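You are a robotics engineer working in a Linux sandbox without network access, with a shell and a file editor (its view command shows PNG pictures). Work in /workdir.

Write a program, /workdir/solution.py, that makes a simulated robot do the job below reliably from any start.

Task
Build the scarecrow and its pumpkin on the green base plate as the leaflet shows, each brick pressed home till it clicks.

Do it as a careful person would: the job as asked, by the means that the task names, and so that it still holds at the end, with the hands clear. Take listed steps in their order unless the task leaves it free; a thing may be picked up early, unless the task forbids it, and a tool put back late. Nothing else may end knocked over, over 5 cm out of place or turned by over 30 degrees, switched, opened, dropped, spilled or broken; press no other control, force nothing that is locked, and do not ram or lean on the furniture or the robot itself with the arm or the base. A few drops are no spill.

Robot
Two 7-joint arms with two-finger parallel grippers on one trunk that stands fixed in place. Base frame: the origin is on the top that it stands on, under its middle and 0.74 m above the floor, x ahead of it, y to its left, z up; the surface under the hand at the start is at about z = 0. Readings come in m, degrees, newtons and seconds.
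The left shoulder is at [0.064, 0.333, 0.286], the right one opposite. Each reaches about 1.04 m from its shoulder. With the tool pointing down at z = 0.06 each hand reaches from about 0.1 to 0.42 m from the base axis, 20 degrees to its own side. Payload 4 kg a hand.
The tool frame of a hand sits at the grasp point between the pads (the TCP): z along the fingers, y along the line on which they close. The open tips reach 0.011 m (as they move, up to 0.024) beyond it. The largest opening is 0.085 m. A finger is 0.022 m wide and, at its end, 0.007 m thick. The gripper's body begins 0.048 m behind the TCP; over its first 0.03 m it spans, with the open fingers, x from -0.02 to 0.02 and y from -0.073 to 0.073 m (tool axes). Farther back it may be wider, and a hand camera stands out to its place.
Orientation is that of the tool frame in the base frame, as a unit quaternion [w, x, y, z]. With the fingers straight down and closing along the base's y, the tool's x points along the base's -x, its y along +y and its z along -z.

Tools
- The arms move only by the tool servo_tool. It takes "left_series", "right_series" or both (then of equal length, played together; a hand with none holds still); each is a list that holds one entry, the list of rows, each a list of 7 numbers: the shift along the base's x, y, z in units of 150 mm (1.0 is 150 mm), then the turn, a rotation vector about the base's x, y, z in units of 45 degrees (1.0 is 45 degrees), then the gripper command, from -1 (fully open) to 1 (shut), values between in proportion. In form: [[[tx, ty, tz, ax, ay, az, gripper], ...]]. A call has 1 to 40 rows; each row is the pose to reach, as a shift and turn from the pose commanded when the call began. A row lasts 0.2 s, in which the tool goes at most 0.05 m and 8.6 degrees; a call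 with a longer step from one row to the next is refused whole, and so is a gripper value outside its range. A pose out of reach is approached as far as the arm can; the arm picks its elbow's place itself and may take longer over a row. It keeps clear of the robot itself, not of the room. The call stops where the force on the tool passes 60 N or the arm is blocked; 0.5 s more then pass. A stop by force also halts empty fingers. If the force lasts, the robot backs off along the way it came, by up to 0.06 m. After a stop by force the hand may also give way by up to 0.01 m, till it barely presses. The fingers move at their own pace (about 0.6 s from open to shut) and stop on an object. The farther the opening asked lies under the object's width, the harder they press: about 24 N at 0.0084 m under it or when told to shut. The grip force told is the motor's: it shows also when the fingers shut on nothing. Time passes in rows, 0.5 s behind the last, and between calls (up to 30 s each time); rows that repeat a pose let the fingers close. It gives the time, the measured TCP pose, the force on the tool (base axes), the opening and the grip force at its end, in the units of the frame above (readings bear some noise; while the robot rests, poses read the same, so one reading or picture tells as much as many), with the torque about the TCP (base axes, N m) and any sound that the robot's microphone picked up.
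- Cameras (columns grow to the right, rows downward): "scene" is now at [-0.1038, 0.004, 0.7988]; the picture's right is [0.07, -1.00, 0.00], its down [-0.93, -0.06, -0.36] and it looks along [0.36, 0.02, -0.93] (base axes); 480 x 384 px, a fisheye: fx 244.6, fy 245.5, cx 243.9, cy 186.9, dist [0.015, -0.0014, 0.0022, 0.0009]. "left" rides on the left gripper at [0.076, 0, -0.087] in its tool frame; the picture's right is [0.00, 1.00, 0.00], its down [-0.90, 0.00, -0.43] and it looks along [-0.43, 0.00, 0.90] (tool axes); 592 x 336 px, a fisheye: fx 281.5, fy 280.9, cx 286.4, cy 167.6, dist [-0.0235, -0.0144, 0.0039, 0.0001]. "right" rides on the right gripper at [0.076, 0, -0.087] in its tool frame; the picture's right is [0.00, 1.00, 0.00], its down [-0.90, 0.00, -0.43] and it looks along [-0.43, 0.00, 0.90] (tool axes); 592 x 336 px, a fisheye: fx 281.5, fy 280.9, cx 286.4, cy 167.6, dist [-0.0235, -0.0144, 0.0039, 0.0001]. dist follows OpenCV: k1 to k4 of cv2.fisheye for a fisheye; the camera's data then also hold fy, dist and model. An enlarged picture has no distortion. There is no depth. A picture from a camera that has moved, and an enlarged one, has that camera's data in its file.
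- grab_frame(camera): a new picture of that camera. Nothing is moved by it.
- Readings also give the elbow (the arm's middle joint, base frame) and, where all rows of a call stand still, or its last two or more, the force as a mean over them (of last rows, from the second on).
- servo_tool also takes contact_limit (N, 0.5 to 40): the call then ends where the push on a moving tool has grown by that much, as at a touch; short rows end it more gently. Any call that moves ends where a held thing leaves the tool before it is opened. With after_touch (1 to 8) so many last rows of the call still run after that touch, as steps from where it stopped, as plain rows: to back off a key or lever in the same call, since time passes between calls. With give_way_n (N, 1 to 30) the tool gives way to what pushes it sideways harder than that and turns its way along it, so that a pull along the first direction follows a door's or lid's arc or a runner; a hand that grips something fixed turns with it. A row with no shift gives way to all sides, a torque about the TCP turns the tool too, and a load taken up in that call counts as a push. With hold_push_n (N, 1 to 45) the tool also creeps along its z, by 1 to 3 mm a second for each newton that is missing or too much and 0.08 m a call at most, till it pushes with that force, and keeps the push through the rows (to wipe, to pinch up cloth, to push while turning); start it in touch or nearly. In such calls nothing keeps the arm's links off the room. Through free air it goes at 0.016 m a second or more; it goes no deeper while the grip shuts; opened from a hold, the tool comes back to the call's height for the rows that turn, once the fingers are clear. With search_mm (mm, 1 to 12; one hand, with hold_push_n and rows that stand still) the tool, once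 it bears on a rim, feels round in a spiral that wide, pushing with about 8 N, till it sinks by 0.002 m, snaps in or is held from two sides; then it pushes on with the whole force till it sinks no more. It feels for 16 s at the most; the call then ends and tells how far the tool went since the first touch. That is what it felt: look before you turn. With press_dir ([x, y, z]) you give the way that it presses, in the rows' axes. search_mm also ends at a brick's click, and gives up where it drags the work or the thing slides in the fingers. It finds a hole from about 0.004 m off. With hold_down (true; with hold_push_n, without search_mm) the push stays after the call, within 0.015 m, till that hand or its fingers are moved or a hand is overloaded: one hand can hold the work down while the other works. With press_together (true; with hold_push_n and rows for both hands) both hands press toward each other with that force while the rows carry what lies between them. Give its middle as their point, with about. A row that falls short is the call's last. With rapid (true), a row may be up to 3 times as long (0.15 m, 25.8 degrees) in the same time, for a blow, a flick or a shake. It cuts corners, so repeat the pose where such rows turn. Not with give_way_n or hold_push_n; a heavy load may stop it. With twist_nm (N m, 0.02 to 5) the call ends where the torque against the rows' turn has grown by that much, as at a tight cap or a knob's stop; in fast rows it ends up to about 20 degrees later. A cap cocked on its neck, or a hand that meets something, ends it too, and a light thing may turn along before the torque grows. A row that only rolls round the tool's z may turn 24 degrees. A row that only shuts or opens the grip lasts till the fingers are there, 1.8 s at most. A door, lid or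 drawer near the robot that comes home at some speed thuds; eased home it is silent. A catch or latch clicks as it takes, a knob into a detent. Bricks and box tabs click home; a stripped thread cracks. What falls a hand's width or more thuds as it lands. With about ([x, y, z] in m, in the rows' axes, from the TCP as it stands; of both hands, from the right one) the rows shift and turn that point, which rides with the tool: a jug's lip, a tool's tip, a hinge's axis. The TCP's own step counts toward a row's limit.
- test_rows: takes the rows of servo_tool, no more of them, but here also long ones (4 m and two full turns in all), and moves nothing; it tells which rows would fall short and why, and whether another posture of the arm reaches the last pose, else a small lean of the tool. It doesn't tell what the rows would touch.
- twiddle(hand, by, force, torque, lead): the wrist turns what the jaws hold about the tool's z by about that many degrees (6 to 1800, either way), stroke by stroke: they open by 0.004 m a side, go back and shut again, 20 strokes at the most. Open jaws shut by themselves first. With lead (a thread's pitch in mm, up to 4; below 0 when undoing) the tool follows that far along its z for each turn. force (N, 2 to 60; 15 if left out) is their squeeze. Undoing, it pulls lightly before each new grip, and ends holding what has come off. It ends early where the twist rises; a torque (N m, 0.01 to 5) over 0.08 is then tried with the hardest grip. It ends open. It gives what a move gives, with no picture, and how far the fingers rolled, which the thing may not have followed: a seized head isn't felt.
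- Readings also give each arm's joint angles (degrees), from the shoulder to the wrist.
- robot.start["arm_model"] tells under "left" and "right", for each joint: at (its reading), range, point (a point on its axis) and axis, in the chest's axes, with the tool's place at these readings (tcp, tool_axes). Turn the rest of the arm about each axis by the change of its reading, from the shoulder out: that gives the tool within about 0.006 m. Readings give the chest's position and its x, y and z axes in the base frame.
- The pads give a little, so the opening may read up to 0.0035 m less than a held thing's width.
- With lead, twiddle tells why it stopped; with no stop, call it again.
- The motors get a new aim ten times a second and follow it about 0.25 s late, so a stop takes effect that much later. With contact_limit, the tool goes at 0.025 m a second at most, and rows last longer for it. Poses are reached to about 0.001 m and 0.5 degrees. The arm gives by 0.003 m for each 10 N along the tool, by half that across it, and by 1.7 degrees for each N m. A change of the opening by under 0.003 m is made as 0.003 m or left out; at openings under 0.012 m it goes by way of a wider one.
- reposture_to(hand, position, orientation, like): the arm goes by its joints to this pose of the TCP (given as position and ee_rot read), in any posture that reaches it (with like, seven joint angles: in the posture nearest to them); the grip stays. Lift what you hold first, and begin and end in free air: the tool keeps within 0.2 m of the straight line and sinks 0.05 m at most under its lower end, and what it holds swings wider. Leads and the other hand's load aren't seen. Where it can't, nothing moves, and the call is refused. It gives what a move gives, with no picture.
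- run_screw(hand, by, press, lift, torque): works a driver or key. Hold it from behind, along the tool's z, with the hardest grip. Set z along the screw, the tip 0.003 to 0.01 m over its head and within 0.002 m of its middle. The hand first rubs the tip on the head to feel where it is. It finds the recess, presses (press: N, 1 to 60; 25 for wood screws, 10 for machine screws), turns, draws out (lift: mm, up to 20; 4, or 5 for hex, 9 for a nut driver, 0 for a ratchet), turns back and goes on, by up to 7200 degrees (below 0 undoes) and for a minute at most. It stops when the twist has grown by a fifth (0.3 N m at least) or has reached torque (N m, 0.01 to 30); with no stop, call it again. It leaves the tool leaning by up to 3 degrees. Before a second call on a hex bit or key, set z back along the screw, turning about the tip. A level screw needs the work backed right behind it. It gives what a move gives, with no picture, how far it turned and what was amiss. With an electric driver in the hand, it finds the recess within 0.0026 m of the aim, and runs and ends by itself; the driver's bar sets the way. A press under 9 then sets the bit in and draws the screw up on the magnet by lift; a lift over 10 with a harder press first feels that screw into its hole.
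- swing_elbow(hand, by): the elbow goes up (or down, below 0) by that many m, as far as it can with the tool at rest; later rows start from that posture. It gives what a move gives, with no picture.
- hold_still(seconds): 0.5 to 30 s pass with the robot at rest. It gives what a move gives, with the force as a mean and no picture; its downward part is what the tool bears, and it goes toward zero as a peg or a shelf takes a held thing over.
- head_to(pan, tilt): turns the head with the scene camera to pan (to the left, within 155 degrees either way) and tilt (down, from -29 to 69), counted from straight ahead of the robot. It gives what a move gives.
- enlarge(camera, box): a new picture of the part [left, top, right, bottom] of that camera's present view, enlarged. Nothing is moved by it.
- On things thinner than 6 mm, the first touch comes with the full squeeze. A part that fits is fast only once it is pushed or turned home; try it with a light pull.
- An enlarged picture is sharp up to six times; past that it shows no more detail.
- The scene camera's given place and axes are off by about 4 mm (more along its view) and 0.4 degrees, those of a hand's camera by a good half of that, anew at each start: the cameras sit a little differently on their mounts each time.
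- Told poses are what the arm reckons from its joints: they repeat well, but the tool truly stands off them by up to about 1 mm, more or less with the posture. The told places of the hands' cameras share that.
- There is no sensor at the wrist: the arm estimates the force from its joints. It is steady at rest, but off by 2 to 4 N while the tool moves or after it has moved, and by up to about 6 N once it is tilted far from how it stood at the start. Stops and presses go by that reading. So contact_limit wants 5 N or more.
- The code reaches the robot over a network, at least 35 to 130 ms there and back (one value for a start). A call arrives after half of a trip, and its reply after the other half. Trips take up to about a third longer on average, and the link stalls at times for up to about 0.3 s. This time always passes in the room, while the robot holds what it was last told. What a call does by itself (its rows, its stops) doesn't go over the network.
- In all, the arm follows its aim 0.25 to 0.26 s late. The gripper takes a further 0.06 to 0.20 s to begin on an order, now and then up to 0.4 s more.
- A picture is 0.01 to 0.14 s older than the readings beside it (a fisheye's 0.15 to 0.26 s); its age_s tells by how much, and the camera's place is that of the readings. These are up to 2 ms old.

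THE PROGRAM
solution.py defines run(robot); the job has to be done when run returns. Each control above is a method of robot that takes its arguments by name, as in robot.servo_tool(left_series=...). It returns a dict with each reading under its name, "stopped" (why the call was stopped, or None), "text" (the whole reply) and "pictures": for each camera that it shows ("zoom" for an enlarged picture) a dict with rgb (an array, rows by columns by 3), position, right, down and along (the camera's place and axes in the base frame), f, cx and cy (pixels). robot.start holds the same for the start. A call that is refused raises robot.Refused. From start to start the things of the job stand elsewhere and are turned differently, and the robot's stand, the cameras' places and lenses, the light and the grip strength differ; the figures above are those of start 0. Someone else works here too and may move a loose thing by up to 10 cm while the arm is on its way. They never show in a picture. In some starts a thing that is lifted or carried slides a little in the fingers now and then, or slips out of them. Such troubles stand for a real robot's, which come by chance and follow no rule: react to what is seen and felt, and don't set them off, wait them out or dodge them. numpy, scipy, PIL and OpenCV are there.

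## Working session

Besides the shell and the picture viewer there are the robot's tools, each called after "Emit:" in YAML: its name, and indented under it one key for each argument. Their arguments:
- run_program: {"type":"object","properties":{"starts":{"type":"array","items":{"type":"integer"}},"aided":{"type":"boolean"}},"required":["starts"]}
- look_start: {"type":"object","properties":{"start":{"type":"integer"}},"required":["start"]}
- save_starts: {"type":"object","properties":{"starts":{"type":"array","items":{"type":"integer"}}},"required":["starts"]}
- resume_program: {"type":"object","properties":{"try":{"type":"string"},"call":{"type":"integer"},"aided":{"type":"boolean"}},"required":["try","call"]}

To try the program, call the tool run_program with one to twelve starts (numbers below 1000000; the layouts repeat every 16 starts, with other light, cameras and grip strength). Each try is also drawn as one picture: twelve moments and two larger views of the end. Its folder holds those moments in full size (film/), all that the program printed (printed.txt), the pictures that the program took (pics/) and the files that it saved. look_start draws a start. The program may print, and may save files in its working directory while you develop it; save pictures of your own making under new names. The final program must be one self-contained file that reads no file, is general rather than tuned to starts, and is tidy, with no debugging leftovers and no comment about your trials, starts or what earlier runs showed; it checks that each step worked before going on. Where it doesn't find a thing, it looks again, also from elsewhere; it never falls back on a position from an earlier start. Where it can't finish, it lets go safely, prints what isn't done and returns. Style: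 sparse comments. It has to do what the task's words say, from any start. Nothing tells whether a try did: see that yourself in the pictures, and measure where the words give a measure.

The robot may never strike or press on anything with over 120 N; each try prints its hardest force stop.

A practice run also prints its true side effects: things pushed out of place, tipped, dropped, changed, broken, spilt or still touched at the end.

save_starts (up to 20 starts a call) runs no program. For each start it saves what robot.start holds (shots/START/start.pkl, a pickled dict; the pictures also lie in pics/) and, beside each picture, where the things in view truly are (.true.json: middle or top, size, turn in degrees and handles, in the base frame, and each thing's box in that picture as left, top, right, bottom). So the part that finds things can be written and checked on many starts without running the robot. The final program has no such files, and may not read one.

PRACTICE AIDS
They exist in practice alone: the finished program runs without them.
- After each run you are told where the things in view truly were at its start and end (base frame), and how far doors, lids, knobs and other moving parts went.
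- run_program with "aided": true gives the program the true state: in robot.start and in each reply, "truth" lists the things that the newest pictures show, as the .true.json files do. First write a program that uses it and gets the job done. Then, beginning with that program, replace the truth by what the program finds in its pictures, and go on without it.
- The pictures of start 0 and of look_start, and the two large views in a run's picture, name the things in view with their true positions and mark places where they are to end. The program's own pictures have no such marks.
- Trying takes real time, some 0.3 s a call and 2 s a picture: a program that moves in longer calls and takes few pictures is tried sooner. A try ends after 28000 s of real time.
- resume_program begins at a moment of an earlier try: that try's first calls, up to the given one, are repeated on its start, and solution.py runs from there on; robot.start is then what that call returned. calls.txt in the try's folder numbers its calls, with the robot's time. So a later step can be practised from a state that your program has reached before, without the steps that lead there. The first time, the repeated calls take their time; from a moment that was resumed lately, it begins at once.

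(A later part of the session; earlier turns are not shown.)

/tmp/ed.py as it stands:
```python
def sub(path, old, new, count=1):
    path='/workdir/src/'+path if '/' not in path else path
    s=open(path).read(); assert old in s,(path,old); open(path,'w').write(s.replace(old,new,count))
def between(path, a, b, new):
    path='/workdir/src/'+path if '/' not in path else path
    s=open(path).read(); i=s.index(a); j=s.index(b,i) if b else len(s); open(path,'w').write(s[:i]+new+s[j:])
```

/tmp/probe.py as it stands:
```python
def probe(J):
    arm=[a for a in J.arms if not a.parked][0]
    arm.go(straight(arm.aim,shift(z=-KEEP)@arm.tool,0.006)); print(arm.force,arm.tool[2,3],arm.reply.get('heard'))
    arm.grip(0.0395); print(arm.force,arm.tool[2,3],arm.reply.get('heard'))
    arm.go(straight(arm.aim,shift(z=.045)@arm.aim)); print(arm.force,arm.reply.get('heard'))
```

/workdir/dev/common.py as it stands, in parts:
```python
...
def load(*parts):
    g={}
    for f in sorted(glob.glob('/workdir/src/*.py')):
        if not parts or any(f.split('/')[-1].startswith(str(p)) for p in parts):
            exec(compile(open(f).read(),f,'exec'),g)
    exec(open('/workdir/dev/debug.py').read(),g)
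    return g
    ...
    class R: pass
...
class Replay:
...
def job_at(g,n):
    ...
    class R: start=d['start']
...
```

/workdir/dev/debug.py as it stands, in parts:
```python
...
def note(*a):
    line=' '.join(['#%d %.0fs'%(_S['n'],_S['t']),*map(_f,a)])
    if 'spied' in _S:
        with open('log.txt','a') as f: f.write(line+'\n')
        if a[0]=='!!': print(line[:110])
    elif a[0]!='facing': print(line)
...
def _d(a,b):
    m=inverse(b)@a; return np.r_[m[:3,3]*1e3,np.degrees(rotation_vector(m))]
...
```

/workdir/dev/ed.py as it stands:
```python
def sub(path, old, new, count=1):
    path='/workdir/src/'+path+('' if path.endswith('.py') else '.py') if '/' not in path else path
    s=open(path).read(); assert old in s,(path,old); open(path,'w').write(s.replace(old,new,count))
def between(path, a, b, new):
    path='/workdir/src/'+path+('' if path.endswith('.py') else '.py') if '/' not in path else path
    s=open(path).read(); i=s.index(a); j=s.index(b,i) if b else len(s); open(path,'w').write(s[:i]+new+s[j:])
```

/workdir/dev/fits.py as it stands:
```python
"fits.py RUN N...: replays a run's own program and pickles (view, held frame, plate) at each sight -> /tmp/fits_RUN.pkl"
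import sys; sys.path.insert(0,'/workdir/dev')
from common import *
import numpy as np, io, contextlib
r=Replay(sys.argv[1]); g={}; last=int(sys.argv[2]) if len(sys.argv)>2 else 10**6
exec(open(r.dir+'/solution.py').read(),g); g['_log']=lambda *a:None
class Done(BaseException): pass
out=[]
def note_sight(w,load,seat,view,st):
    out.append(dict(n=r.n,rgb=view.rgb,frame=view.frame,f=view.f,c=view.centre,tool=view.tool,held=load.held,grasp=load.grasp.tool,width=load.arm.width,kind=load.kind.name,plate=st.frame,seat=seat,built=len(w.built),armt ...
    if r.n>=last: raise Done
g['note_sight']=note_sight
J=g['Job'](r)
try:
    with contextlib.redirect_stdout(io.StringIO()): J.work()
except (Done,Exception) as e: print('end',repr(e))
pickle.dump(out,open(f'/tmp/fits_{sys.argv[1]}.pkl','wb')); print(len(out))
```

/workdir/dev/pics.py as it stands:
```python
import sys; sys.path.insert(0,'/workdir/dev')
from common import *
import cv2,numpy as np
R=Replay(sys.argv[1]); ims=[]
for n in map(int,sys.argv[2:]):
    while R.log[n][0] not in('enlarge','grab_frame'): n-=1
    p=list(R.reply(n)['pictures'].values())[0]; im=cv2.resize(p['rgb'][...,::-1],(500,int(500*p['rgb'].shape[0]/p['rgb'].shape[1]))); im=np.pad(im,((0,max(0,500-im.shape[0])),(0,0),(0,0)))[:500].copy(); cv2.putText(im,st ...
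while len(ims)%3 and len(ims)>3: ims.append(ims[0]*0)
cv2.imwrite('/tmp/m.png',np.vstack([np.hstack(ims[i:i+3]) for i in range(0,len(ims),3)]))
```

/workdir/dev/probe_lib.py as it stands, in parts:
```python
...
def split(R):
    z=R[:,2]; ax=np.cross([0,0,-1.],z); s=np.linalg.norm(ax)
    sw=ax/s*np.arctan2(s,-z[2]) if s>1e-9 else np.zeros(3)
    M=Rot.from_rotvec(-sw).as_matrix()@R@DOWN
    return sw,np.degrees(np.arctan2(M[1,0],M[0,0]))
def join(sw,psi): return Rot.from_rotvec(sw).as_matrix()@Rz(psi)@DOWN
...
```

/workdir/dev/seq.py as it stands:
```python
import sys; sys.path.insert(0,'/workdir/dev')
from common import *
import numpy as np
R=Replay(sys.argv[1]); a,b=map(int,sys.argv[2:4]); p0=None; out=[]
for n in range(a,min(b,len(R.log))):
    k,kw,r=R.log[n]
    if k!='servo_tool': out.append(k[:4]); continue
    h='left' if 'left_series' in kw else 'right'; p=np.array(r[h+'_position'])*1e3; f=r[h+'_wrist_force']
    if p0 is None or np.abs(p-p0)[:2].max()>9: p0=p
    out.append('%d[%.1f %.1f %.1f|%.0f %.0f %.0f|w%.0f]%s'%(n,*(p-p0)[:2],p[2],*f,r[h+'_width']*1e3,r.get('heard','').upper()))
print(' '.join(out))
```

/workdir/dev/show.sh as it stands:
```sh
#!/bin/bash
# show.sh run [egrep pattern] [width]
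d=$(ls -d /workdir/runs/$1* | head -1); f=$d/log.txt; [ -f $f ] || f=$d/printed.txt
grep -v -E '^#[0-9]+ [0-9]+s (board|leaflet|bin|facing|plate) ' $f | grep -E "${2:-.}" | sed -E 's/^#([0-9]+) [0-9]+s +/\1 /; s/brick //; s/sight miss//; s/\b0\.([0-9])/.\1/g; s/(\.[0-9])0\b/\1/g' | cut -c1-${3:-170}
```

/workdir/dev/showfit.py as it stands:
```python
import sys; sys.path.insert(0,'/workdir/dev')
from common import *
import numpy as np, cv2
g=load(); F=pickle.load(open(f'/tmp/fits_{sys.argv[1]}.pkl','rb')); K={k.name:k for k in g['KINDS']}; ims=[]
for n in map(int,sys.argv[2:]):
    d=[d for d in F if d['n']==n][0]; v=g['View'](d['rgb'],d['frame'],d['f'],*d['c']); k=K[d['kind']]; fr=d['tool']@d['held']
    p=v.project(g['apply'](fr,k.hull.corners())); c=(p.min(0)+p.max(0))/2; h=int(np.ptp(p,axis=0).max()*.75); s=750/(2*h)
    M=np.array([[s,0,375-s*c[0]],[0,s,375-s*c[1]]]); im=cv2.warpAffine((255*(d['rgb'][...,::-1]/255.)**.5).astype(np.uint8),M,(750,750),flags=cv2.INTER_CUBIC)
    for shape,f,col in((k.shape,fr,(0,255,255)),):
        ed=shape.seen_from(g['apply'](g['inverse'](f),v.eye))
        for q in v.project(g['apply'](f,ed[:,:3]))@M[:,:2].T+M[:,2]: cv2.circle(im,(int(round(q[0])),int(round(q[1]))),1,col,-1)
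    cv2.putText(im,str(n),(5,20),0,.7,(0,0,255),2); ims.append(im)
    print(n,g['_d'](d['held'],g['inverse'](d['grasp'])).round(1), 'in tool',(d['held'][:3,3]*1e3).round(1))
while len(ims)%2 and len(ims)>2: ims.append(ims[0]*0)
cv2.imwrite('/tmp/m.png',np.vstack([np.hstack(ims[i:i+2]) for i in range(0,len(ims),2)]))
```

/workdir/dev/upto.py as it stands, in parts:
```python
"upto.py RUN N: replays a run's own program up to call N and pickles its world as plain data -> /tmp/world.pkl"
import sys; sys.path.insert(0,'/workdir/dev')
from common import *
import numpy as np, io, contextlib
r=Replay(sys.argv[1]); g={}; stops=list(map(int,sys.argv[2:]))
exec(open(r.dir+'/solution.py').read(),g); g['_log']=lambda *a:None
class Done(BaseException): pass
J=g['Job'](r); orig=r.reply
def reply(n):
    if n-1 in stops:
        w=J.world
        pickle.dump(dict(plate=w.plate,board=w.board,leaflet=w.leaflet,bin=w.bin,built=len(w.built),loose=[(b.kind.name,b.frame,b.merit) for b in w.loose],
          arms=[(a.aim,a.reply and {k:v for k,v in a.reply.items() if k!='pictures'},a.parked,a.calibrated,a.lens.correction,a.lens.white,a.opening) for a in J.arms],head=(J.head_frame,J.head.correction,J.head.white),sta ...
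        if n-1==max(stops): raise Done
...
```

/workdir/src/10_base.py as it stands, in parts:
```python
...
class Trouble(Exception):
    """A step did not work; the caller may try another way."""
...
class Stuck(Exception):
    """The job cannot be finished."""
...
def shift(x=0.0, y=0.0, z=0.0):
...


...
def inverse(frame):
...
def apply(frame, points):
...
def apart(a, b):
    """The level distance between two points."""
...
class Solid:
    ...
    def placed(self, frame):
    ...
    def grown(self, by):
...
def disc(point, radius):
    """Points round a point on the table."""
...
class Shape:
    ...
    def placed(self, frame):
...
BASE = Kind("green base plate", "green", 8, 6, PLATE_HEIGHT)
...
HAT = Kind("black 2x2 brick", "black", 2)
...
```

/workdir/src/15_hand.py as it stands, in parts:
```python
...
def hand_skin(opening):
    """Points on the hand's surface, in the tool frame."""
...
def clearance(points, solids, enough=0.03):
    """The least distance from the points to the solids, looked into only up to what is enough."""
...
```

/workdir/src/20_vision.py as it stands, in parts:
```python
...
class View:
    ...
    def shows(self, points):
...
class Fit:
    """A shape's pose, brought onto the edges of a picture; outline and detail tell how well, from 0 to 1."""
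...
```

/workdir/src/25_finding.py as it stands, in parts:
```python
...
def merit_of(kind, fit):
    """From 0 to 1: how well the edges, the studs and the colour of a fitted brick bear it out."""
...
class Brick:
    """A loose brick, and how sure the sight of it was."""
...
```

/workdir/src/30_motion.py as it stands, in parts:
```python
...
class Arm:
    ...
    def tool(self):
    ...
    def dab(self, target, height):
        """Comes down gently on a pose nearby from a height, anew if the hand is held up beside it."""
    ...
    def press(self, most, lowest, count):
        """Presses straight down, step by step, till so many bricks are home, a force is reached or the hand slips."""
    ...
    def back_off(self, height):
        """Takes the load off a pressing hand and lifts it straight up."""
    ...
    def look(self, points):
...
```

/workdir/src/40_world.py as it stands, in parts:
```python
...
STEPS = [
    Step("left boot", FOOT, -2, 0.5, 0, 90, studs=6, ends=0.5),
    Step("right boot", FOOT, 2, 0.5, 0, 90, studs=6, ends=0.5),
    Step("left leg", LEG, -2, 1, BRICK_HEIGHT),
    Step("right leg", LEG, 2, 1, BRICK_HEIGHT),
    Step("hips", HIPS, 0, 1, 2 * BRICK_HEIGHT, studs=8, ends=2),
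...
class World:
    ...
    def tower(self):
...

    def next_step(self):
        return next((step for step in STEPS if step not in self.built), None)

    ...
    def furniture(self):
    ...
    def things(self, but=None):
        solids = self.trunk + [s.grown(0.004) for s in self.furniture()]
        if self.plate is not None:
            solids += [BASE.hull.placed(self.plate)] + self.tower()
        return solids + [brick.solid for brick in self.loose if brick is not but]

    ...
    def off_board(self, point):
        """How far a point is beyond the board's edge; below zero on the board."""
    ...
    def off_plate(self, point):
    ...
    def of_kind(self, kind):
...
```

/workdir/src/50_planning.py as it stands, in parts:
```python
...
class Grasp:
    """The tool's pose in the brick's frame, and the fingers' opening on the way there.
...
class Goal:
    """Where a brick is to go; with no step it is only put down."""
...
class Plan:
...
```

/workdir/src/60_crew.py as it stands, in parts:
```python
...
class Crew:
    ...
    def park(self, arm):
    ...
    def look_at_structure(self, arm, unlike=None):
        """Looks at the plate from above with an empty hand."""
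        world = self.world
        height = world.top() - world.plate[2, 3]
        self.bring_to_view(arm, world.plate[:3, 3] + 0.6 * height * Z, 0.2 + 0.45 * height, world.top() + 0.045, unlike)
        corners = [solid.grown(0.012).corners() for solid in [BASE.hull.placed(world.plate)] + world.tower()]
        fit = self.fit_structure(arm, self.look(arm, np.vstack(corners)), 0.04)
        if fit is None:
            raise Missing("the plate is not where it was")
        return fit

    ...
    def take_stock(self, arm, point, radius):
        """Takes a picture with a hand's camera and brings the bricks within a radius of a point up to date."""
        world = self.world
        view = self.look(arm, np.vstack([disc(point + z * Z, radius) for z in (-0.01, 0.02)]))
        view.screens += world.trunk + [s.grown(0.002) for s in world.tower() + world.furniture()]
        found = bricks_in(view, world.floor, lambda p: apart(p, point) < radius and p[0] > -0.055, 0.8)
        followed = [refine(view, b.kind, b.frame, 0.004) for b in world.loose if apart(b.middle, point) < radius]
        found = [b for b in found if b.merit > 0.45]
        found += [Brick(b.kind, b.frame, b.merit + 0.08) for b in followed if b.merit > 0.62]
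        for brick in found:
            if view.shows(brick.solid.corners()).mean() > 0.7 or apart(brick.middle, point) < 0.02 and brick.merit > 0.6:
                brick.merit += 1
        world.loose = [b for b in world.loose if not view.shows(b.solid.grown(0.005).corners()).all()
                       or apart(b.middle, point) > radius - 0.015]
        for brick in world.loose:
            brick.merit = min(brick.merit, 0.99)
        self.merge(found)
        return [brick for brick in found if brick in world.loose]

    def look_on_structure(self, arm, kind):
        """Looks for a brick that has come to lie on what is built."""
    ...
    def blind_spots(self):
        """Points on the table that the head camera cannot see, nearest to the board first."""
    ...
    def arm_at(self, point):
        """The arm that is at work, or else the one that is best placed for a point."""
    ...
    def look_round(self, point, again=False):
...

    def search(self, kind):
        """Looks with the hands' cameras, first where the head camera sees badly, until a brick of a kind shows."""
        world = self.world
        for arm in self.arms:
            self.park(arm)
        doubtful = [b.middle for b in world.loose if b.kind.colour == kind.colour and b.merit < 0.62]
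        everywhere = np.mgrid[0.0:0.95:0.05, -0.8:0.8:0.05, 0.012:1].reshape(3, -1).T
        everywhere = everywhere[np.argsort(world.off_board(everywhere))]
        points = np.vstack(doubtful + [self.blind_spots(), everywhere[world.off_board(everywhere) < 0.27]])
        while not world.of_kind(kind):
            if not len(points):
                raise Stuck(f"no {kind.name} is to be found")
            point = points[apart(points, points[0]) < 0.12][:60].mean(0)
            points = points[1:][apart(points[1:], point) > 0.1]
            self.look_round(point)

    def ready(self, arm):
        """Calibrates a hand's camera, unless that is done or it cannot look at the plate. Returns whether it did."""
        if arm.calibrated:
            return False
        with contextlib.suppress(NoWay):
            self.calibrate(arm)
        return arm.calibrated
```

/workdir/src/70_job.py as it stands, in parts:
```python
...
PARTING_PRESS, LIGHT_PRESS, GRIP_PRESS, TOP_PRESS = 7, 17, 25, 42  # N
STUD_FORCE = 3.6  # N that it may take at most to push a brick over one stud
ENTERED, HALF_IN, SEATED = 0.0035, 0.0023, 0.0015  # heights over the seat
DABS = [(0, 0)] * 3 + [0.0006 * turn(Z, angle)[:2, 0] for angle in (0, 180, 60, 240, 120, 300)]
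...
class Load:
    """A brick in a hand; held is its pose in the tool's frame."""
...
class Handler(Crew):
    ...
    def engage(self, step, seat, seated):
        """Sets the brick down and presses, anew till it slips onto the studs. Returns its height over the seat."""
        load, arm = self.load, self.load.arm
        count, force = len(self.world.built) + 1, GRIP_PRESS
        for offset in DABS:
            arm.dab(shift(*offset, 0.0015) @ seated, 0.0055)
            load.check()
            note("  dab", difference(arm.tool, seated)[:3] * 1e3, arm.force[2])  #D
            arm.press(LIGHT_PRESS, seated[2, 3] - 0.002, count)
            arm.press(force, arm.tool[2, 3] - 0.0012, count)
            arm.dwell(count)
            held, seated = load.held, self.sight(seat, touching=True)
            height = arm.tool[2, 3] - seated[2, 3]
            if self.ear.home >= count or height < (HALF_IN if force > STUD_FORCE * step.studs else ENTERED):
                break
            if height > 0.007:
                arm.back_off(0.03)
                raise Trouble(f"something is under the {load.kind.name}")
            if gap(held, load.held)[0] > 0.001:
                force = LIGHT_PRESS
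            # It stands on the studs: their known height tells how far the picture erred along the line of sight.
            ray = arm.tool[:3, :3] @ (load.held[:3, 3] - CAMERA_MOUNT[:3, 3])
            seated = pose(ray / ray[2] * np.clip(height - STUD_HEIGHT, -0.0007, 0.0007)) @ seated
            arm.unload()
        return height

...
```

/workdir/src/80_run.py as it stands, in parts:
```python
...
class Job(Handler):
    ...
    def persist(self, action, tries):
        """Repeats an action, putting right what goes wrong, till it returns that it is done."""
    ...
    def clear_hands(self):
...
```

View /tmp/m.png

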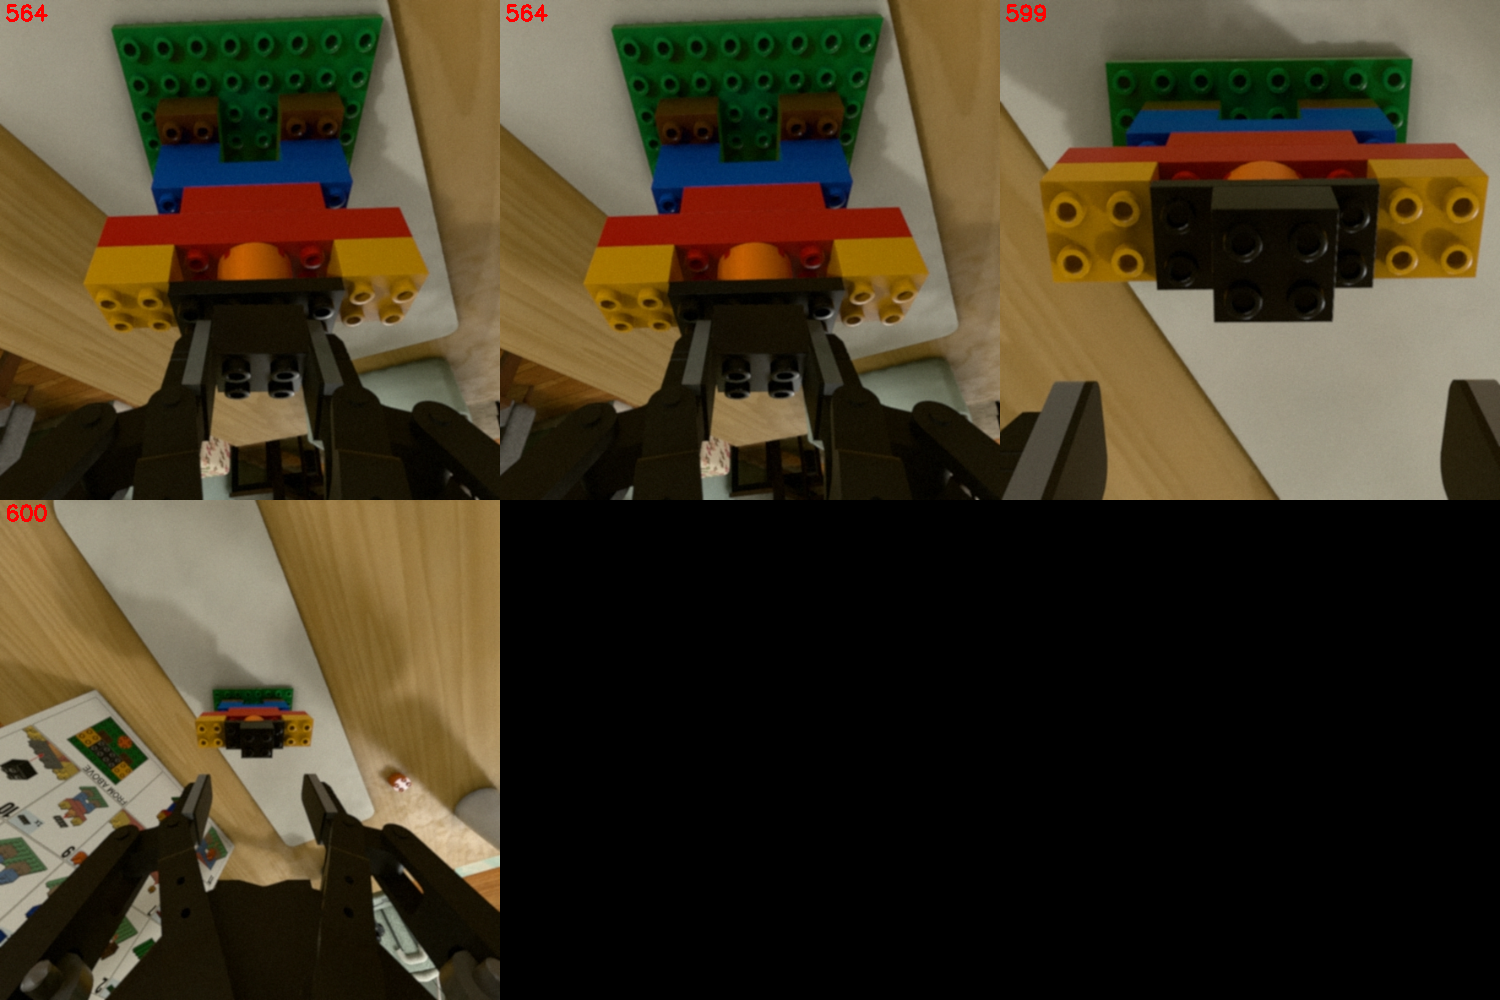

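```bash
cd /workdir && export OMP_NUM_THREADS=1 OPENBLAS_NUM_THREADS=1 && cat > /tmp/t2.py <<'EOF'
import glob,re,collections
for d in sorted(glob.glob('/workdir/runs/0[234]*')):
    import os
    f=d+'/log.txt'
    if not os.path.exists(f): continue
    step=None; res=collections.defaultdict(list); dabs=collections.Counter()
    for l in open(f):
        m=re.search(r'plan \w+ .* -> ([a-z ]+) cost',l)
        if m: step=m.group(1)
        if ' dab ' in l: dabs[step]+=1
        m=re.search(r'press (.*) \| side',l)
        if m and step:
            c=[tuple(map(float,x.split(':'))) for x in m.group(1).split()]
            for a,b in zip(c,c[1:]):
                if b[0]-a[0]>1.2 and a[1]>4: res[step].append(int(a[1])); break
    if len(dabs)>=8: print(d[-12:],'; '.join('%s%s %s'%(k.replace('left ','l').replace('right ','r')[:5],'*%d'%dabs[k] if dabs[k]>1 else '',','.join(map(str,res[k]))) for k in dabs))
EOF
python3 /tmp/t2.py
python3 dev/upto.py 043_start125 598 && cat > /tmp/t3.py <<'EOF'
import sys; sys.path.insert(0,'/workdir/dev')
from common import *
g=load(); globals().update(g); J=job_at(g,598); R=Replay('043_start125'); R.n=598; w=J.world
arm=J.arms[1]; arm.lens.robot=R; b=w.of_kind(HAT)[0]
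view=J.look(arm,disc(b.middle,.05)); view.screens+=w.trunk+[s.grown(0.002) for s in w.tower()+w.furniture()]
fit=Fit(view,HAT.shape,b.frame,(0.005,0.005,0.005,8,8,8),.004); fit=Fit(view,HAT.shape,fit.frame,(0.004,0.004,0.003,5,5,5),.001)
print(fit.outline,fit.detail,fit.shown,merit_of(HAT,fit),_d(fit.frame,b.frame),_d(fit.frame,w.plate@STEPS[11].seat))
view.screens=[]
fit=Fit(view,HAT.shape,b.frame,(0.005,0.005,0.005,8,8,8),.004); fit=Fit(view,HAT.shape,fit.frame,(0.004,0.004,0.003,5,5,5),.001)
print(fit.outline,fit.detail,fit.shown,merit_of(HAT,fit),_d(fit.frame,b.frame),_d(fit.frame,w.plate@STEPS[11].seat))
EOF
python3 /tmp/t3.py
```

```text
/023_start34 lboot*4 14; rboot 14; lleg 8; rleg 9; hips 21; chest 26; arms 20; lhand 9; rhand 8; head 9,7; brim 9; hat 10; pumpk 9
/023_start39 lboot 12; rboot 13; lleg 8; rleg 12; hips 20; chest 23; arms 21; lhand 10; rhand 8; head 10; brim 10; hat 25; pumpk*2 14,7
/023_start40 lboot 12; rboot*2 8; lleg 8; rleg 8; hips 20; chest 21; arms 20; lhand 9; rhand 12; head 12; brim 11; hat 9; pumpk 9
/023_start41 lboot 11; rboot 12; lleg 24; rleg 10; hips 20; chest 21; arms 20; lhand 10; rhand ; head 8; brim 20; hat*2 8; pumpk 7
/023_start42 lboot 13; rboot 21; lleg 6; rleg 7; hips 20; chest 21; arms 23; lhand 8; rhand 16; head 10; brim 9; hat 10; pumpk 7
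/027_start43 lboot 14; rboot 12; lleg 10; rleg 7; hips ; chest 24; arms*2 21; lhand 6; rhand 16; head 9; brim*2 8; hat*2 10; pumpk 11
/027_start44 lboot 12; rboot 14; lleg 7; rleg 9; hips 21; chest 21; arms 20; lhand 8; rhand 8; head 12; brim 8; hat 11; pumpk 8
/027_start45 lboot 10; rboot 14; lleg 8; rleg 14; hips 20; chest*2 20; arms 20; lhand 9; rhand 11; head 10; brim 10; hat 8; pumpk 8
/027_start54 lboot 13; rboot 14; lleg 6; rleg 9; hips 19; chest 20; arms 20; lhand 10; rhand*3 22,12,9; head 12; brim 9; hat 7; pumpk 7
/034_start16 lboot 13; rboot 13; lleg 10; rleg 9; hips 21; chest 22,23; arms 22; lhand 10; rhand 9; head 6; brim 18; hat*5 24,12; pumpk 9
035_start105 lboot 21; rboot 5; lleg 7; rleg 9; hips 21; chest 20; arms*2 22; lhand 9; rhand 11; head 12; brim 7; hat 11; pumpk 8
035_start106 lboot 10; rboot 11; lleg 9; rleg 21; hips 19; chest 22,21; arms 21; lhand 10; rhand 9; head 9; brim 10; hat 10; pumpk 9
035_start110 lboot 12; rboot*2 20,8; lleg 22; rleg 8; hips 19; chest 23,22; arms 23; lhand 9; rhand*2 22,8; head 10; brim*2 20; hat 10; pumpk 8
035_start111 lboot 13; rboot 15; lleg 9; rleg 9; hips 20; chest 24; arms 18; lhand 7; rhand 8; head 11; brim 10; hat 11; pumpk 15
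035_start115 lboot*5 13; rboot 7; lleg 12; rleg 6; hips 20; chest 20; arms 19,9; lhand 8; rhand 10; head 10; brim 10; hat 8; pumpk 10
043_start113 lboot 13; rboot 12; lleg 7; rleg 8; hips 19; chest 23; arms 21; lhand 7; rhand*2 10; head 7; brim 7; hat 9; pumpk 8
043_start114 lboot 12; rboot 11; lleg 9; rleg 8; hips 21; chest 23; arms 20; lhand 10; rhand 8; head 10; brim 8; hat 9; pumpk 8
043_start116 lboot 12; rboot 13; lleg 11; rleg 7; hips 21; chest 23; arms 23; lhand 5; rhand 9; head 11; brim 8; hat 10; pumpk 10
043_start118 lboot 10; rboot 16; lleg 8; rleg 9; hips ; chest 22; arms 20; lhand 9; rhand 8; head 8; brim 6; hat 9; pumpk 7
043_start120 lboot 15; rboot 12; lleg 8; rleg 5; hips 18,22; chest 20; arms 20; lhand 5; rhand 7; head 10; brim 5; hat 10; pumpk 9
043_start125 lboot*2 ; rboot 16; lleg 10; rleg 10; hips 21,17; chest 22; arms*3 22; lhand 9; rhand 11; head 9; brim 7; hat*9 24
ok
0.777296348798022 0.5852990217282565 1.0 0.6159592154820455 [-2.31481005 -1.35580453  0.627679   -1.0499434  -1.30625661 -0.73576052] [  2.37206162   1.94023948   5.7171854    1.97619946  -1.50808011
 179.22562855]
0.7715086868028207 0.5466722662625627 1.0 0.5850183538451539 [-2.1582034  -0.46258817 -1.53650248  0.80928428 -1.02052556 -0.4302392 ] [  2.21671935   1.04382061   3.55423728   1.53276794   1.40269349
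 179.53588132]
```

```bash
cd /workdir && cat dev/ed.py dev/mkresume.py dev/build.sh && cat > /tmp/e1.py <<'EOF'
import sys; sys.path.insert(0,'/workdir/dev')
from ed import *
sub('70_job','''        for offset in DABS:
            arm.dab(''','''        for offset in DABS:
            fingers = apply(shift(z=HALF_IN) @ seated, hand_skin(load.grasp.width + 0.002))
            if clearance(fingers, self.world.stack()) < 0:
                arm.back_off(0.03)
                raise Trouble(f"the {load.kind.name} lies too deep between the fingers")
            arm.dab(''')
sub('70_job','''            arm.press(force, arm.tool[2, 3] - 0.0012, count)
''','''            if STUD_FORCE * step.studs > LIGHT_PRESS or arm.tool[2, 3] - seated[2, 3] < ENTERED:
                arm.press(force, arm.tool[2, 3] - 0.0012, count)
''')
sub('40_world','''    def next_step(self):''','''    def stack(self):
        return [] if self.plate is None else [BASE.hull.placed(self.plate)] + self.tower()

    def next_step(self):''')
sub('40_world','''        solids = self.trunk + [s.grown(0.004) for s in self.furniture()]
        if self.plate is not None:
            solids += [BASE.hull.placed(self.plate)] + self.tower()
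''','''        solids = self.trunk + [s.grown(0.004) for s in self.furniture()] + self.stack()
''')
sub('60_crew','''for solid in [BASE.hull.placed(world.plate)] + world.tower()]''','''for solid in world.stack()]''')
sub('60_crew','''        found += [Brick(b.kind, b.frame, b.merit + 0.08) for b in followed if b.merit > 0.62]
''','''        found += [Brick(b.kind, b.frame, b.merit + 0.08) for b in followed
                  if b.merit > (0.5 if world.off_plate(b.middle) < 0 else 0.62)]
''')
between('60_crew','''    def search(self, kind):''','''    def ready(self, arm):''','''    def comb(self, points, kind):
        """Looks round some points, in their order, until a brick of a kind shows."""
        while len(points) and not self.world.of_kind(kind):
            point = points[apart(points, points[0]) < 0.12][:60].mean(0)
            points = points[1:][apart(points[1:], point) > 0.1]
            self.look_round(point)

    def search(self, kind):
        """Looks for a brick with the hands' cameras, first where the head camera sees badly."""
        world = self.world
        for arm in self.arms:
            self.park(arm)
        doubtful = [b.middle for b in world.loose if b.kind.colour == kind.colour and b.merit < 0.62]
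        self.comb(np.vstack(doubtful + [self.blind_spots()]), kind)
        if not world.of_kind(kind):
            self.look_on_structure(self.arm_at(world.plate[:3, 3]), kind)
        everywhere = np.mgrid[0.0:0.95:0.05, -0.8:0.8:0.05, 0.012:1].reshape(3, -1).T
        everywhere = everywhere[np.argsort(world.off_board(everywhere))]
        self.comb(everywhere[world.off_board(everywhere) < 0.27], kind)
        if not world.of_kind(kind):
            raise Stuck(f"no {kind.name} is to be found")

''')
EOF
python3 /tmp/e1.py; sed -n '/def comb/,$p' src/60_crew.py | head -50; python3 dev/seq.py 043_start125 490 499
```

```text
def sub(path, old, new, count=1):
    path='/workdir/src/'+path+('' if path.endswith('.py') else '.py') if '/' not in path else path
    s=open(path).read(); assert old in s,(path,old); open(path,'w').write(s.replace(old,new,count))
def between(path, a, b, new):
    path='/workdir/src/'+path+('' if path.endswith('.py') else '.py') if '/' not in path else path
    s=open(path).read(); i=s.index(a); j=s.index(b,i) if b else len(s); open(path,'w').write(s[:i]+new+s[j:])
"mkresume.py N probe.py -> solution.py that rebuilds the job from /tmp/world_N.pkl and runs probe(job)"
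import sys,base64,subprocess,pickle,zlib
import numpy as np
d=pickle.load(open(f'/tmp/world_{sys.argv[1]}.pkl','rb'))
for p in d['start']['pictures'].values(): p['rgb']=np.zeros(p['rgb'].shape,np.uint8) if 'rgb' in p else None
blob=base64.b64encode(zlib.compress(pickle.dumps(d))).decode()
open('/tmp/res_head.py','w').write(f'''
def run(robot):
    import base64,zlib
    d=_pickle.loads(zlib.decompress(base64.b64decode("{blob}")))
    real=robot
    class P:
        Refused=real.Refused
        start={{**d['start'],**{{k:v for k,v in real.start.items() if k!='pictures'}}}}
        def __getattr__(s,k): return getattr(real,k)
    J=Job(spy(P())); w=J.world; J.stale=False
    for k in ('plate','board','leaflet','bin'): setattr(w,k,d[k])
    w.built=STEPS[:d['built']]; K={{k.name:k for k in KINDS}}
    w.loose=[Brick(K[k],f,m) for k,f,m in d['loose']]
    for a,x in zip(J.arms,d['arms']): a.aim,a.reply,a.parked,a.calibrated,a.lens.correction,a.lens.white,a.opening=x
    J.head_frame,J.head.correction,J.head.white=d['head']
    probe(J)
''')
subprocess.run(['/workdir/dev/build.sh','/tmp/res_head.py',sys.argv[2]])
#!/bin/bash
# build.sh final -> solution.py without #D lines; build.sh [extra files] -> debug build
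cd /workdir
if [ "$1" = final ]; then cat src/*.py | grep -v '#D$' > solution.py; else cat src/*.py dev/debug.py "$@" > solution.py; fi
python3 -m py_compile solution.py && rm -rf __pycache__ && wc -l solution.py
    def comb(self, points, kind):
        """Looks round some points, in their order, until a brick of a kind shows."""
        while len(points) and not self.world.of_kind(kind):
            point = points[apart(points, points[0]) < 0.12][:60].mean(0)
            points = points[1:][apart(points[1:], point) > 0.1]
            self.look_round(point)

    def search(self, kind):
        """Looks for a brick with the hands' cameras, first where the head camera sees badly."""
        world = self.world
        for arm in self.arms:
            self.park(arm)
        doubtful = [b.middle for b in world.loose if b.kind.colour == kind.colour and b.merit < 0.62]
        self.comb(np.vstack(doubtful + [self.blind_spots()]), kind)
        if not world.of_kind(kind):
            self.look_on_structure(self.arm_at(world.plate[:3, 3]), kind)
        everywhere = np.mgrid[0.0:0.95:0.05, -0.8:0.8:0.05, 0.012:1].reshape(3, -1).T
        everywhere = everywhere[np.argsort(world.off_board(everywhere))]
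        self.comb(everywhere[world.off_board(everywhere) < 0.27], kind)
        if not world.of_kind(kind):
            raise Stuck(f"no {kind.name} is to be found")

    def ready(self, arm):
        """Calibrates a hand's camera, unless that is done or it cannot look at the plate. Returns whether it did."""
        if arm.calibrated:
            return False
        with contextlib.suppress(NoWay):
            self.calibrate(arm)
        return arm.calibrated
490[0.0 0.0 170.6|-0 1 21|w32] 491[-0.1 -0.1 170.6|0 0 25|w32] 492[-0.4 -0.4 167.0|-0 3 23|w32] 493[-0.4 -0.4 167.0|0 2 23|w32] enla 495[-0.4 -0.4 167.4|-0 2 4|w32] 496[-1.6 0.7 167.3|-3 0 7|w32] 497[-2.3 0.5 167.1|-2 0 6|w32] 498[-2.5 0.6 167.0|-0 0 9|w32]
```

```bash
cd /workdir && export OMP_NUM_THREADS=1 OPENBLAS_NUM_THREADS=1 && python3 dev/upto.py 043_start125 495 598 && python3 - <<'EOF'
import pickle,numpy as np
d=[d for d in pickle.load(open('/tmp/fits_043_start125.pkl','rb')) if d['n']==494][0]
open('/tmp/probe_deep.py','w').write(f'''
def probe(J):
    w=J.world; J.head_is_lost=False; J.ear.home=len(w.built); arm=J.arms[1]; step=STEPS[11]
    seat=np.array({d['seat'].tolist()}); g=Grasp(np.array({d['grasp'].tolist()}),2*HAT.b,0.047,0)
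    J.load=Load(Plan(arm,Brick(HAT,np.eye(4)),g,Goal(w.plate@seat,step),0)); J.load.held=np.array({d['held'].tolist()})
    arm.idle_force=arm.force-4*Z
    try: J.engage(step,seat,w.plate@seat@inverse(J.load.held))
    except Trouble as t: note('!!',t)
    try: J.persist(functools.partial(J.build,step),20); J.persist(functools.partial(J.build,STEPS[12]),20)
    except Stuck as s: print(s)
    J.clear_hands(); print(len(w.built),J.ear.home)
''')
EOF
python3 dev/mkresume.py 495 /tmp/probe_deep.py
```

```text
ok
2454 solution.py
```

Emit:
resume_program:
  try: "043_start125"
  call: 495

```text
start 125: the program ran to its end; ended at 856 s after 48 calls; force stops 0; side effects: none; picture: runs/044_start125/film.png
truly, at the start (base frame, m): green base plate middle [0.475, -0.003, 0.014], turned -121.0 degrees; brown two-by-three brick middle [0.625, -0.218, 0.012], turned -174.0 degrees; brown two-by-three brick middle [0.699, -0.22, 0.012], turned -42.0 degrees; blue two-by-two brick middle [0.27, 0.04, 0.021], turned 52.0 degrees; blue two-by-two brick middle [0.247, 0.11, 0.012], turned 39.0 degrees; blue two-by-six brick middle [0.121, -0.02, 0.017], turned -51.0 degrees; red two-by-four brick middle [0.675, -0.078, 0.021], turned 11.0 degrees; red two-by-eight brick middle [0.298, -0.04, 0.021], turned -180.0 degrees; yellow two-by-two brick middle [0.599, -0.05, 0.021], turned -133.0 degrees; yellow two-by-two brick middle [0.185, -0.256, 0.012], turned -48.0 degrees; orange round brick middle [0.12, -0.133, 0.012], turned -128.0 degrees; black two-by-four building plate middle [0.718, 0.077, 0.014], turned 179.0 degrees; black two-by-two brick middle [0.83, -0.119, 0.012], turned -114.0 degrees; orange round brick middle [0.218, -0.19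, 0.012], turned -157.0 degrees; scarecrow leaflet middle [0.426, 0.289, 0.133], turned 1.0 degrees; brick play board middle [0.48, -0.025, 0.005], turned 0.0 degrees
truly, at the end (base frame, m): green base plate middle [0.475, -0.004, 0.014], turned -119.0 degrees; brown two-by-three brick middle [0.466, -0.035, 0.027], turned 151.0 degrees; brown two-by-three brick middle [0.497, 0.02, 0.027], turned -29.0 degrees; blue two-by-two brick middle [0.504, 0.016, 0.046], turned 61.0 degrees; blue two-by-two brick middle [0.473, -0.039, 0.046], turned 61.0 degrees; blue two-by-six brick middle [0.488, -0.011, 0.066], turned -119.0 degrees; red two-by-four brick middle [0.488, -0.011, 0.085], turned 61.0 degrees; red two-by-eight brick middle [0.488, -0.011, 0.104], turned -119.0 degrees; yellow two-by-two brick middle [0.512, 0.03, 0.123], turned -119.0 degrees; yellow two-by-two brick middle [0.465, -0.053, 0.123], turned -29.0 degrees; orange round brick middle [0.488, -0.011, 0.123], turned -119.0 degrees; black two-by-four building plate middle [0.488, -0.011, 0.136], turned -119.0 degrees; black two-by-two brick middle [0.488, -0.011, 0.149], turned -29.0 degrees; orange round brick middle [0.447, 0.012, 0.027], turned -119.0 degrees
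#1 765s !! the black 2x2 brick lies too deep between the fingers
13 13
```

```bash
cd /workdir && export OMP_NUM_THREADS=1 OPENBLAS_NUM_THREADS=1 && dev/show.sh 044_start125; cat > /tmp/probe_lost.py <<'EOF'

def probe(J):
    w=J.world; J.head_is_lost=False; J.ear.home=len(w.built)
    w.loose=[b for b in w.loose if b.kind is not HAT]; J.stale=True
    try: J.persist(functools.partial(J.build,STEPS[11]),20); J.persist(functools.partial(J.build,STEPS[12]),20)
    except Stuck as s: print(s)
    J.clear_hands(); print(len(w.built),J.ear.home)
EOF
python3 dev/mkresume.py 598 /tmp/probe_lost.py
```

```text
1 !! the black 2x2 lies too deep between the fingers
5  [-1.0 -.1 45 .5 .5 -1.0] slid [1.5 1.6] n1 sup [.7 .62] plate [.7 .1] [.76 .65]
7  [1.1 .7 11 .0 -.1 -.2] slid [.8 .4] n1 sup [.65 .57] plate [.3 .0] [.76 .65]
9 dab [.37 -.16 3.36] 5.7
13 press .0:5 .2:6 .5:10 2.6:9 3.3:12 | side [1.0 .6] moved [-.3 -.1] CLICK
14  [-.3 .5 .4 1.1 .7 -2.2] slid [.3 1.7] n1 sup [.53 .63] plate [.2 .9] [.68 .69]
17 plan right orange round [217 -189 9.6] -> pumpkin cost 1.28 tilt 25.0 w 47
23 seen [-.75 .07 .74] z .68 lean .19 merit 1.88
23 plan right orange round [217 -189 10] -> pumpkin cost 1.36 tilt 24.84 w 47
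31  [.4 .1 169 .1 -.0 .3] slid [1.0 .5] n1 sup [.62 .83] plate [.5 .1] [.69 .68]
33  [-.5 1.2 45 -.1 -.1 .1] slid [.6 .3] n1 sup [.57 .63] plate [.5 .0] [.7 .67]
35  [.3 .8 12 -.2 -.2 .2] slid [.2 .2] n1 sup [.56 .59] plate [.6 .1] [.68 .5]
37 dab [.2 -.24 2.79] 4.0
41 press .0:3 .3:6 .5:7 .9:10 3.5:10 | side [.4 .9] moved [-.5 -.2] CLICK
42  [-.9 -.1 -.7 -.2 .2 -.4] slid [.3 .3] n100 sup [.51 .47] plate [.6 .1] [.72 .51]
2450 solution.py
```

Emit:
resume_program:
  try: "043_start125"
  call: 598

```text
start 125: the program ran to its end; ended at 1099 s after 98 calls; force stops 0; side effects: none; picture: runs/045_start125/film.png
truly, at the start (base frame, m): green base plate middle [0.475, -0.003, 0.014], turned -121.0 degrees; brown two-by-three brick middle [0.625, -0.218, 0.012], turned -174.0 degrees; brown two-by-three brick middle [0.699, -0.22, 0.012], turned -42.0 degrees; blue two-by-two brick middle [0.27, 0.04, 0.021], turned 52.0 degrees; blue two-by-two brick middle [0.247, 0.11, 0.012], turned 39.0 degrees; blue two-by-six brick middle [0.121, -0.02, 0.017], turned -51.0 degrees; red two-by-four brick middle [0.675, -0.078, 0.021], turned 11.0 degrees; red two-by-eight brick middle [0.298, -0.04, 0.021], turned -180.0 degrees; yellow two-by-two brick middle [0.599, -0.05, 0.021], turned -133.0 degrees; yellow two-by-two brick middle [0.185, -0.256, 0.012], turned -48.0 degrees; orange round brick middle [0.12, -0.133, 0.012], turned -128.0 degrees; black two-by-four building plate middle [0.718, 0.077, 0.014], turned 179.0 degrees; black two-by-two brick middle [0.83, -0.119, 0.012], turned -114.0 degrees; orange round brick middle [0.218, -0.19, 0.012], turned -157.0 degrees; scarecrow leaflet middle [0.426, 0.289, 0.133], turned 1.0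 degrees; brick play board middle [0.48, -0.025, 0.005], turned 0.0 degrees
truly, at the end (base frame, m): green base plate middle [0.473, -0.004, 0.014], turned -119.0 degrees; brown two-by-three brick middle [0.464, -0.036, 0.027], turned 151.0 degrees; brown two-by-three brick middle [0.495, 0.02, 0.027], turned -29.0 degrees; blue two-by-two brick middle [0.502, 0.016, 0.046], turned 61.0 degrees; blue two-by-two brick middle [0.471, -0.04, 0.046], turned 61.0 degrees; blue two-by-six brick middle [0.487, -0.012, 0.066], turned -119.0 degrees; red two-by-four brick middle [0.487, -0.012, 0.085], turned 61.0 degrees; red two-by-eight brick middle [0.487, -0.012, 0.104], turned -119.0 degrees; yellow two-by-two brick middle [0.51, 0.03, 0.123], turned -119.0 degrees; yellow two-by-two brick middle [0.464, -0.054, 0.123], turned -29.0 degrees; black two-by-four building plate middle [0.487, -0.012, 0.136], turned -119.0 degrees; black two-by-two brick middle [0.486, -0.012, 0.149], turned -119.0 degrees; orange round brick middle [0.445, 0.011, 0.027], turned -29.0 degrees
13 13
```

```bash
cd /workdir && dev/show.sh 045_start125 | head -60; dev/build.sh
```

```text
15 green [465 -3.86 21] .58
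15 green [469 -3.14 9.75] .5
15 green [468 -3.24 11] .42
15 green [468 -3.11 11] .43
15 1 orange round 217,-188 0 .8
19 search [571 -8.0 12] []
25 search [80 .0 12] []
32 search [675 270 12] ['brown 2x3 brick', 'yellow 2x2 brick']
38 structure 3 .7 .69 1.0
38 on structure [(array([ .487, -.013,  .151]), np.float64(.74)), (array([ .487, -.013,  .151]), np.float64(.74)), (array([ .487, -.013,  .151]), np.float64(.74)), (array
38 plan right black 2x2 [487 -13 151] -> hat cost .4 tilt .59 w 47
45 seen [-2.32 .73 1.44] z 142.15 lean 2.09 merit 1.71
45 plan right black 2x2 [485 -13 152] -> hat cost .05 tilt 2.09 w 47
53  [-2.6 -.4 44 -.9 1.5 .1] slid [2.3 1.6] n1 sup [.84 .51] plate [1.4 .3] [.71 .72]
55  [.3 -.4 12 .2 -.4 -.0] slid [.5 .5] n1 sup [.77 .53] plate [.2 .0] [.7 .72]
57 again [.69 .12 3.1]
58 dab [-.11 .52 3.6] 3.4
63 press .0:3 .2:6 .4:8 .8:10 3.3:10 3.3:14 | side [-.1 .3] moved [-.4 -.3] CLICK
64  [1.2 .1 1.3 .1 -.4 -.1] slid [1.0 .9] n1 sup [.79 .38] plate [.2 .2] [.71 .72]
67 plan right orange round [217 -189 9.6] -> pumpkin cost 1.44 tilt 25.0 w 47
73 seen [-.59 -1.25 .29] z .23 lean .22 merit 1.78
73 plan right orange round [216 -190 9.89] -> pumpkin cost 1.48 tilt 24.8 w 47
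81  [.9 1.2 171 2.8 .5 -1.3] slid [1.3 3.3] n1 sup [.57 .79] plate [.3 .1] [.7 .68]
83  [-.7 1.1 45 -.2 .1 .4] slid [.4 .4] n1 sup [.61 .59] plate [.4 .0] [.66 .66]
85 structure 7 .75 .4 .16
85  [-.3 -.2 12 -.3 .1 .3] slid [.3 .1] n1 sup [.61 .54] plate [.4 .2] [.75 .4]
87 dab [.54 -.35 3.13] 4.6
91 press .0:4 .2:4 .6:8 2.6:8 3.8:10 | side [-.2 -.3] moved [.1 -.1] CLICK
92  [-.8 -.3 -.7 -.6 -.0 -.6] slid [.2 .8] n100 sup [.53 .48] plate [.4 .3] [.74 .5]
2427 solution.py
```

```bash
cd /workdir && python3 dev/pics.py 045_start125 32 85 92; for d in runs/02[37]* runs/03[45]* runs/043*; do echo -n "$(basename $d): "; dev/show.sh $(basename $d) '.' 200 | sed -n '/-> pumpkin/,$p' | grep -oE 'n[0-9]+ sup \[[^]]*\] plate \[[^]]*\] \[[^]]*\]' | sed -E 's/ plate \[[^]]*\] /|/; s/ sup //' | tr '\n' ' '; echo; done
```

```text
023_start34: n1[.65 .73]|[.77 .83] n1[.64 .75]|[.75 .86] n1[.62 .67]|[.66 .64] n1[.61 .62]|[.78 .55] 
023_start38: 
023_start39: n1[.69 .75]|[.71 .82] n1[.6 .72]|[.73 .86] n1[.64 .7]|[.6 .79] n2[.63 .67]|[.72 .52] n1[.67 .79]|[.71 .81] n1[.61 .76]|[.74 .84] n1[.57 .63]|[.54 .78] n1[.58 .68]|[.74 .44] 
023_start40: n1[.67 .8]|[.72 .77] n1[.61 .79]|[.71 .84] n1[.63 .64]|[.62 .78] n1[.62 .67]|[.74 .49] 
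023_start41: n1[.62 .81]|[.71 .66] n1[.58 .66]|[.74 .56] n1[.58 .61]|[.8 .33] n1[.52 .57]|[.75 .52] 
023_start42: n1[.63 .79]|[.76 .83] n1[.62 .8]|[.72 .87] n1[.67 .71]|[.56 .82] n1[.61 .7]|[.75 .51] 
027_start43: n1[.61 .73]|[.77 .8] n1[.6 .65]|[.69 .79] n1[.56 .62]|[.66 .49] n1[.55 .53]|[.78 .51] 
027_start44: n1[.62 .68]|[.73 .75] n1[.63 .63]|[.68 .8] n1[.65 .5]|[.63 .47] n1[.53 .58]|[.79 .45] 
027_start45: n1[.58 .83]|[.74 .76] n1[.52 .62]|[.69 .76] n1[.59 .6]|[.78 .43] n1[.51 .56]|[.74 .5] 
027_start54: n1[.72 .83]|[.79 .84] n1[.61 .77]|[.79 .71] n1[.63 .68]|[.69 .49] n1[.58 .6]|[.76 .61] 
034_start16: n1[.68 .94]|[.75 .81] n1[.59 .64]|[.85 .53] n1[.57 .6]|[.84 .35] n1[.55 .57]|[.78 .53] 
035_start105: n1[.66 .87]|[.76 .74] n1[.64 .73]|[.83 .54] n1[.61 .68]|[.84 .36] n1[.61 .59]|[.79 .55] 
035_start106: n1[.66 .78]|[.73 .82] n1[.64 .78]|[.78 .86] n1[.6 .73]|[.69 .52] n1[.58 .67]|[.79 .53] 
035_start110: n1[.65 .93]|[.76 .81] n1[.63 .76]|[.82 .59] n1[.62 .7]|[.84 .43] n1[.54 .67]|[.8 .6] 
035_start111: n1[.62 .68]|[.77 .79] n1[.64 .69]|[.73 .83] n1[.61 .6]|[.82 .49] n1[.55 .64]|[.8 .43] 
035_start113: 
035_start115: n1[.63 .85]|[.7 .71] n1[.61 .62]|[.64 .75] n1[.58 .62]|[.76 .39] n1[.51 .59]|[.72 .59] 
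043_start113: n1[.67 .73]|[.76 .8] n1[.59 .78]|[.7 .83] n1[.58 .64]|[.7 .54] n1[.57 .73]|[.76 .55] 
043_start114: n1[.64 .76]|[.75 .81] n1[.6 .76]|[.75 .85] n1[.59 .68]|[.58 .81] n1[.53 .72]|[.75 .48] 
043_start116: n1[.64 .91]|[.78 .78] n1[.61 .66]|[.88 .56] n1[.6 .69]|[.84 .41] n1[.5 .66]|[.82 .61] 
043_start118: n1[.6 .87]|[.77 .82] n1[.62 .6]|[.68 .76] n1[.59 .63]|[.81 .38] n1[.55 .48]|[.79 .48] 
043_start120: n1[.67 .79]|[.76 .84] n1[.66 .77]|[.75 .88] n1[.6 .7]|[.74 .6] n1[.6 .79]|[.82 .52] 
043_start125: 
```

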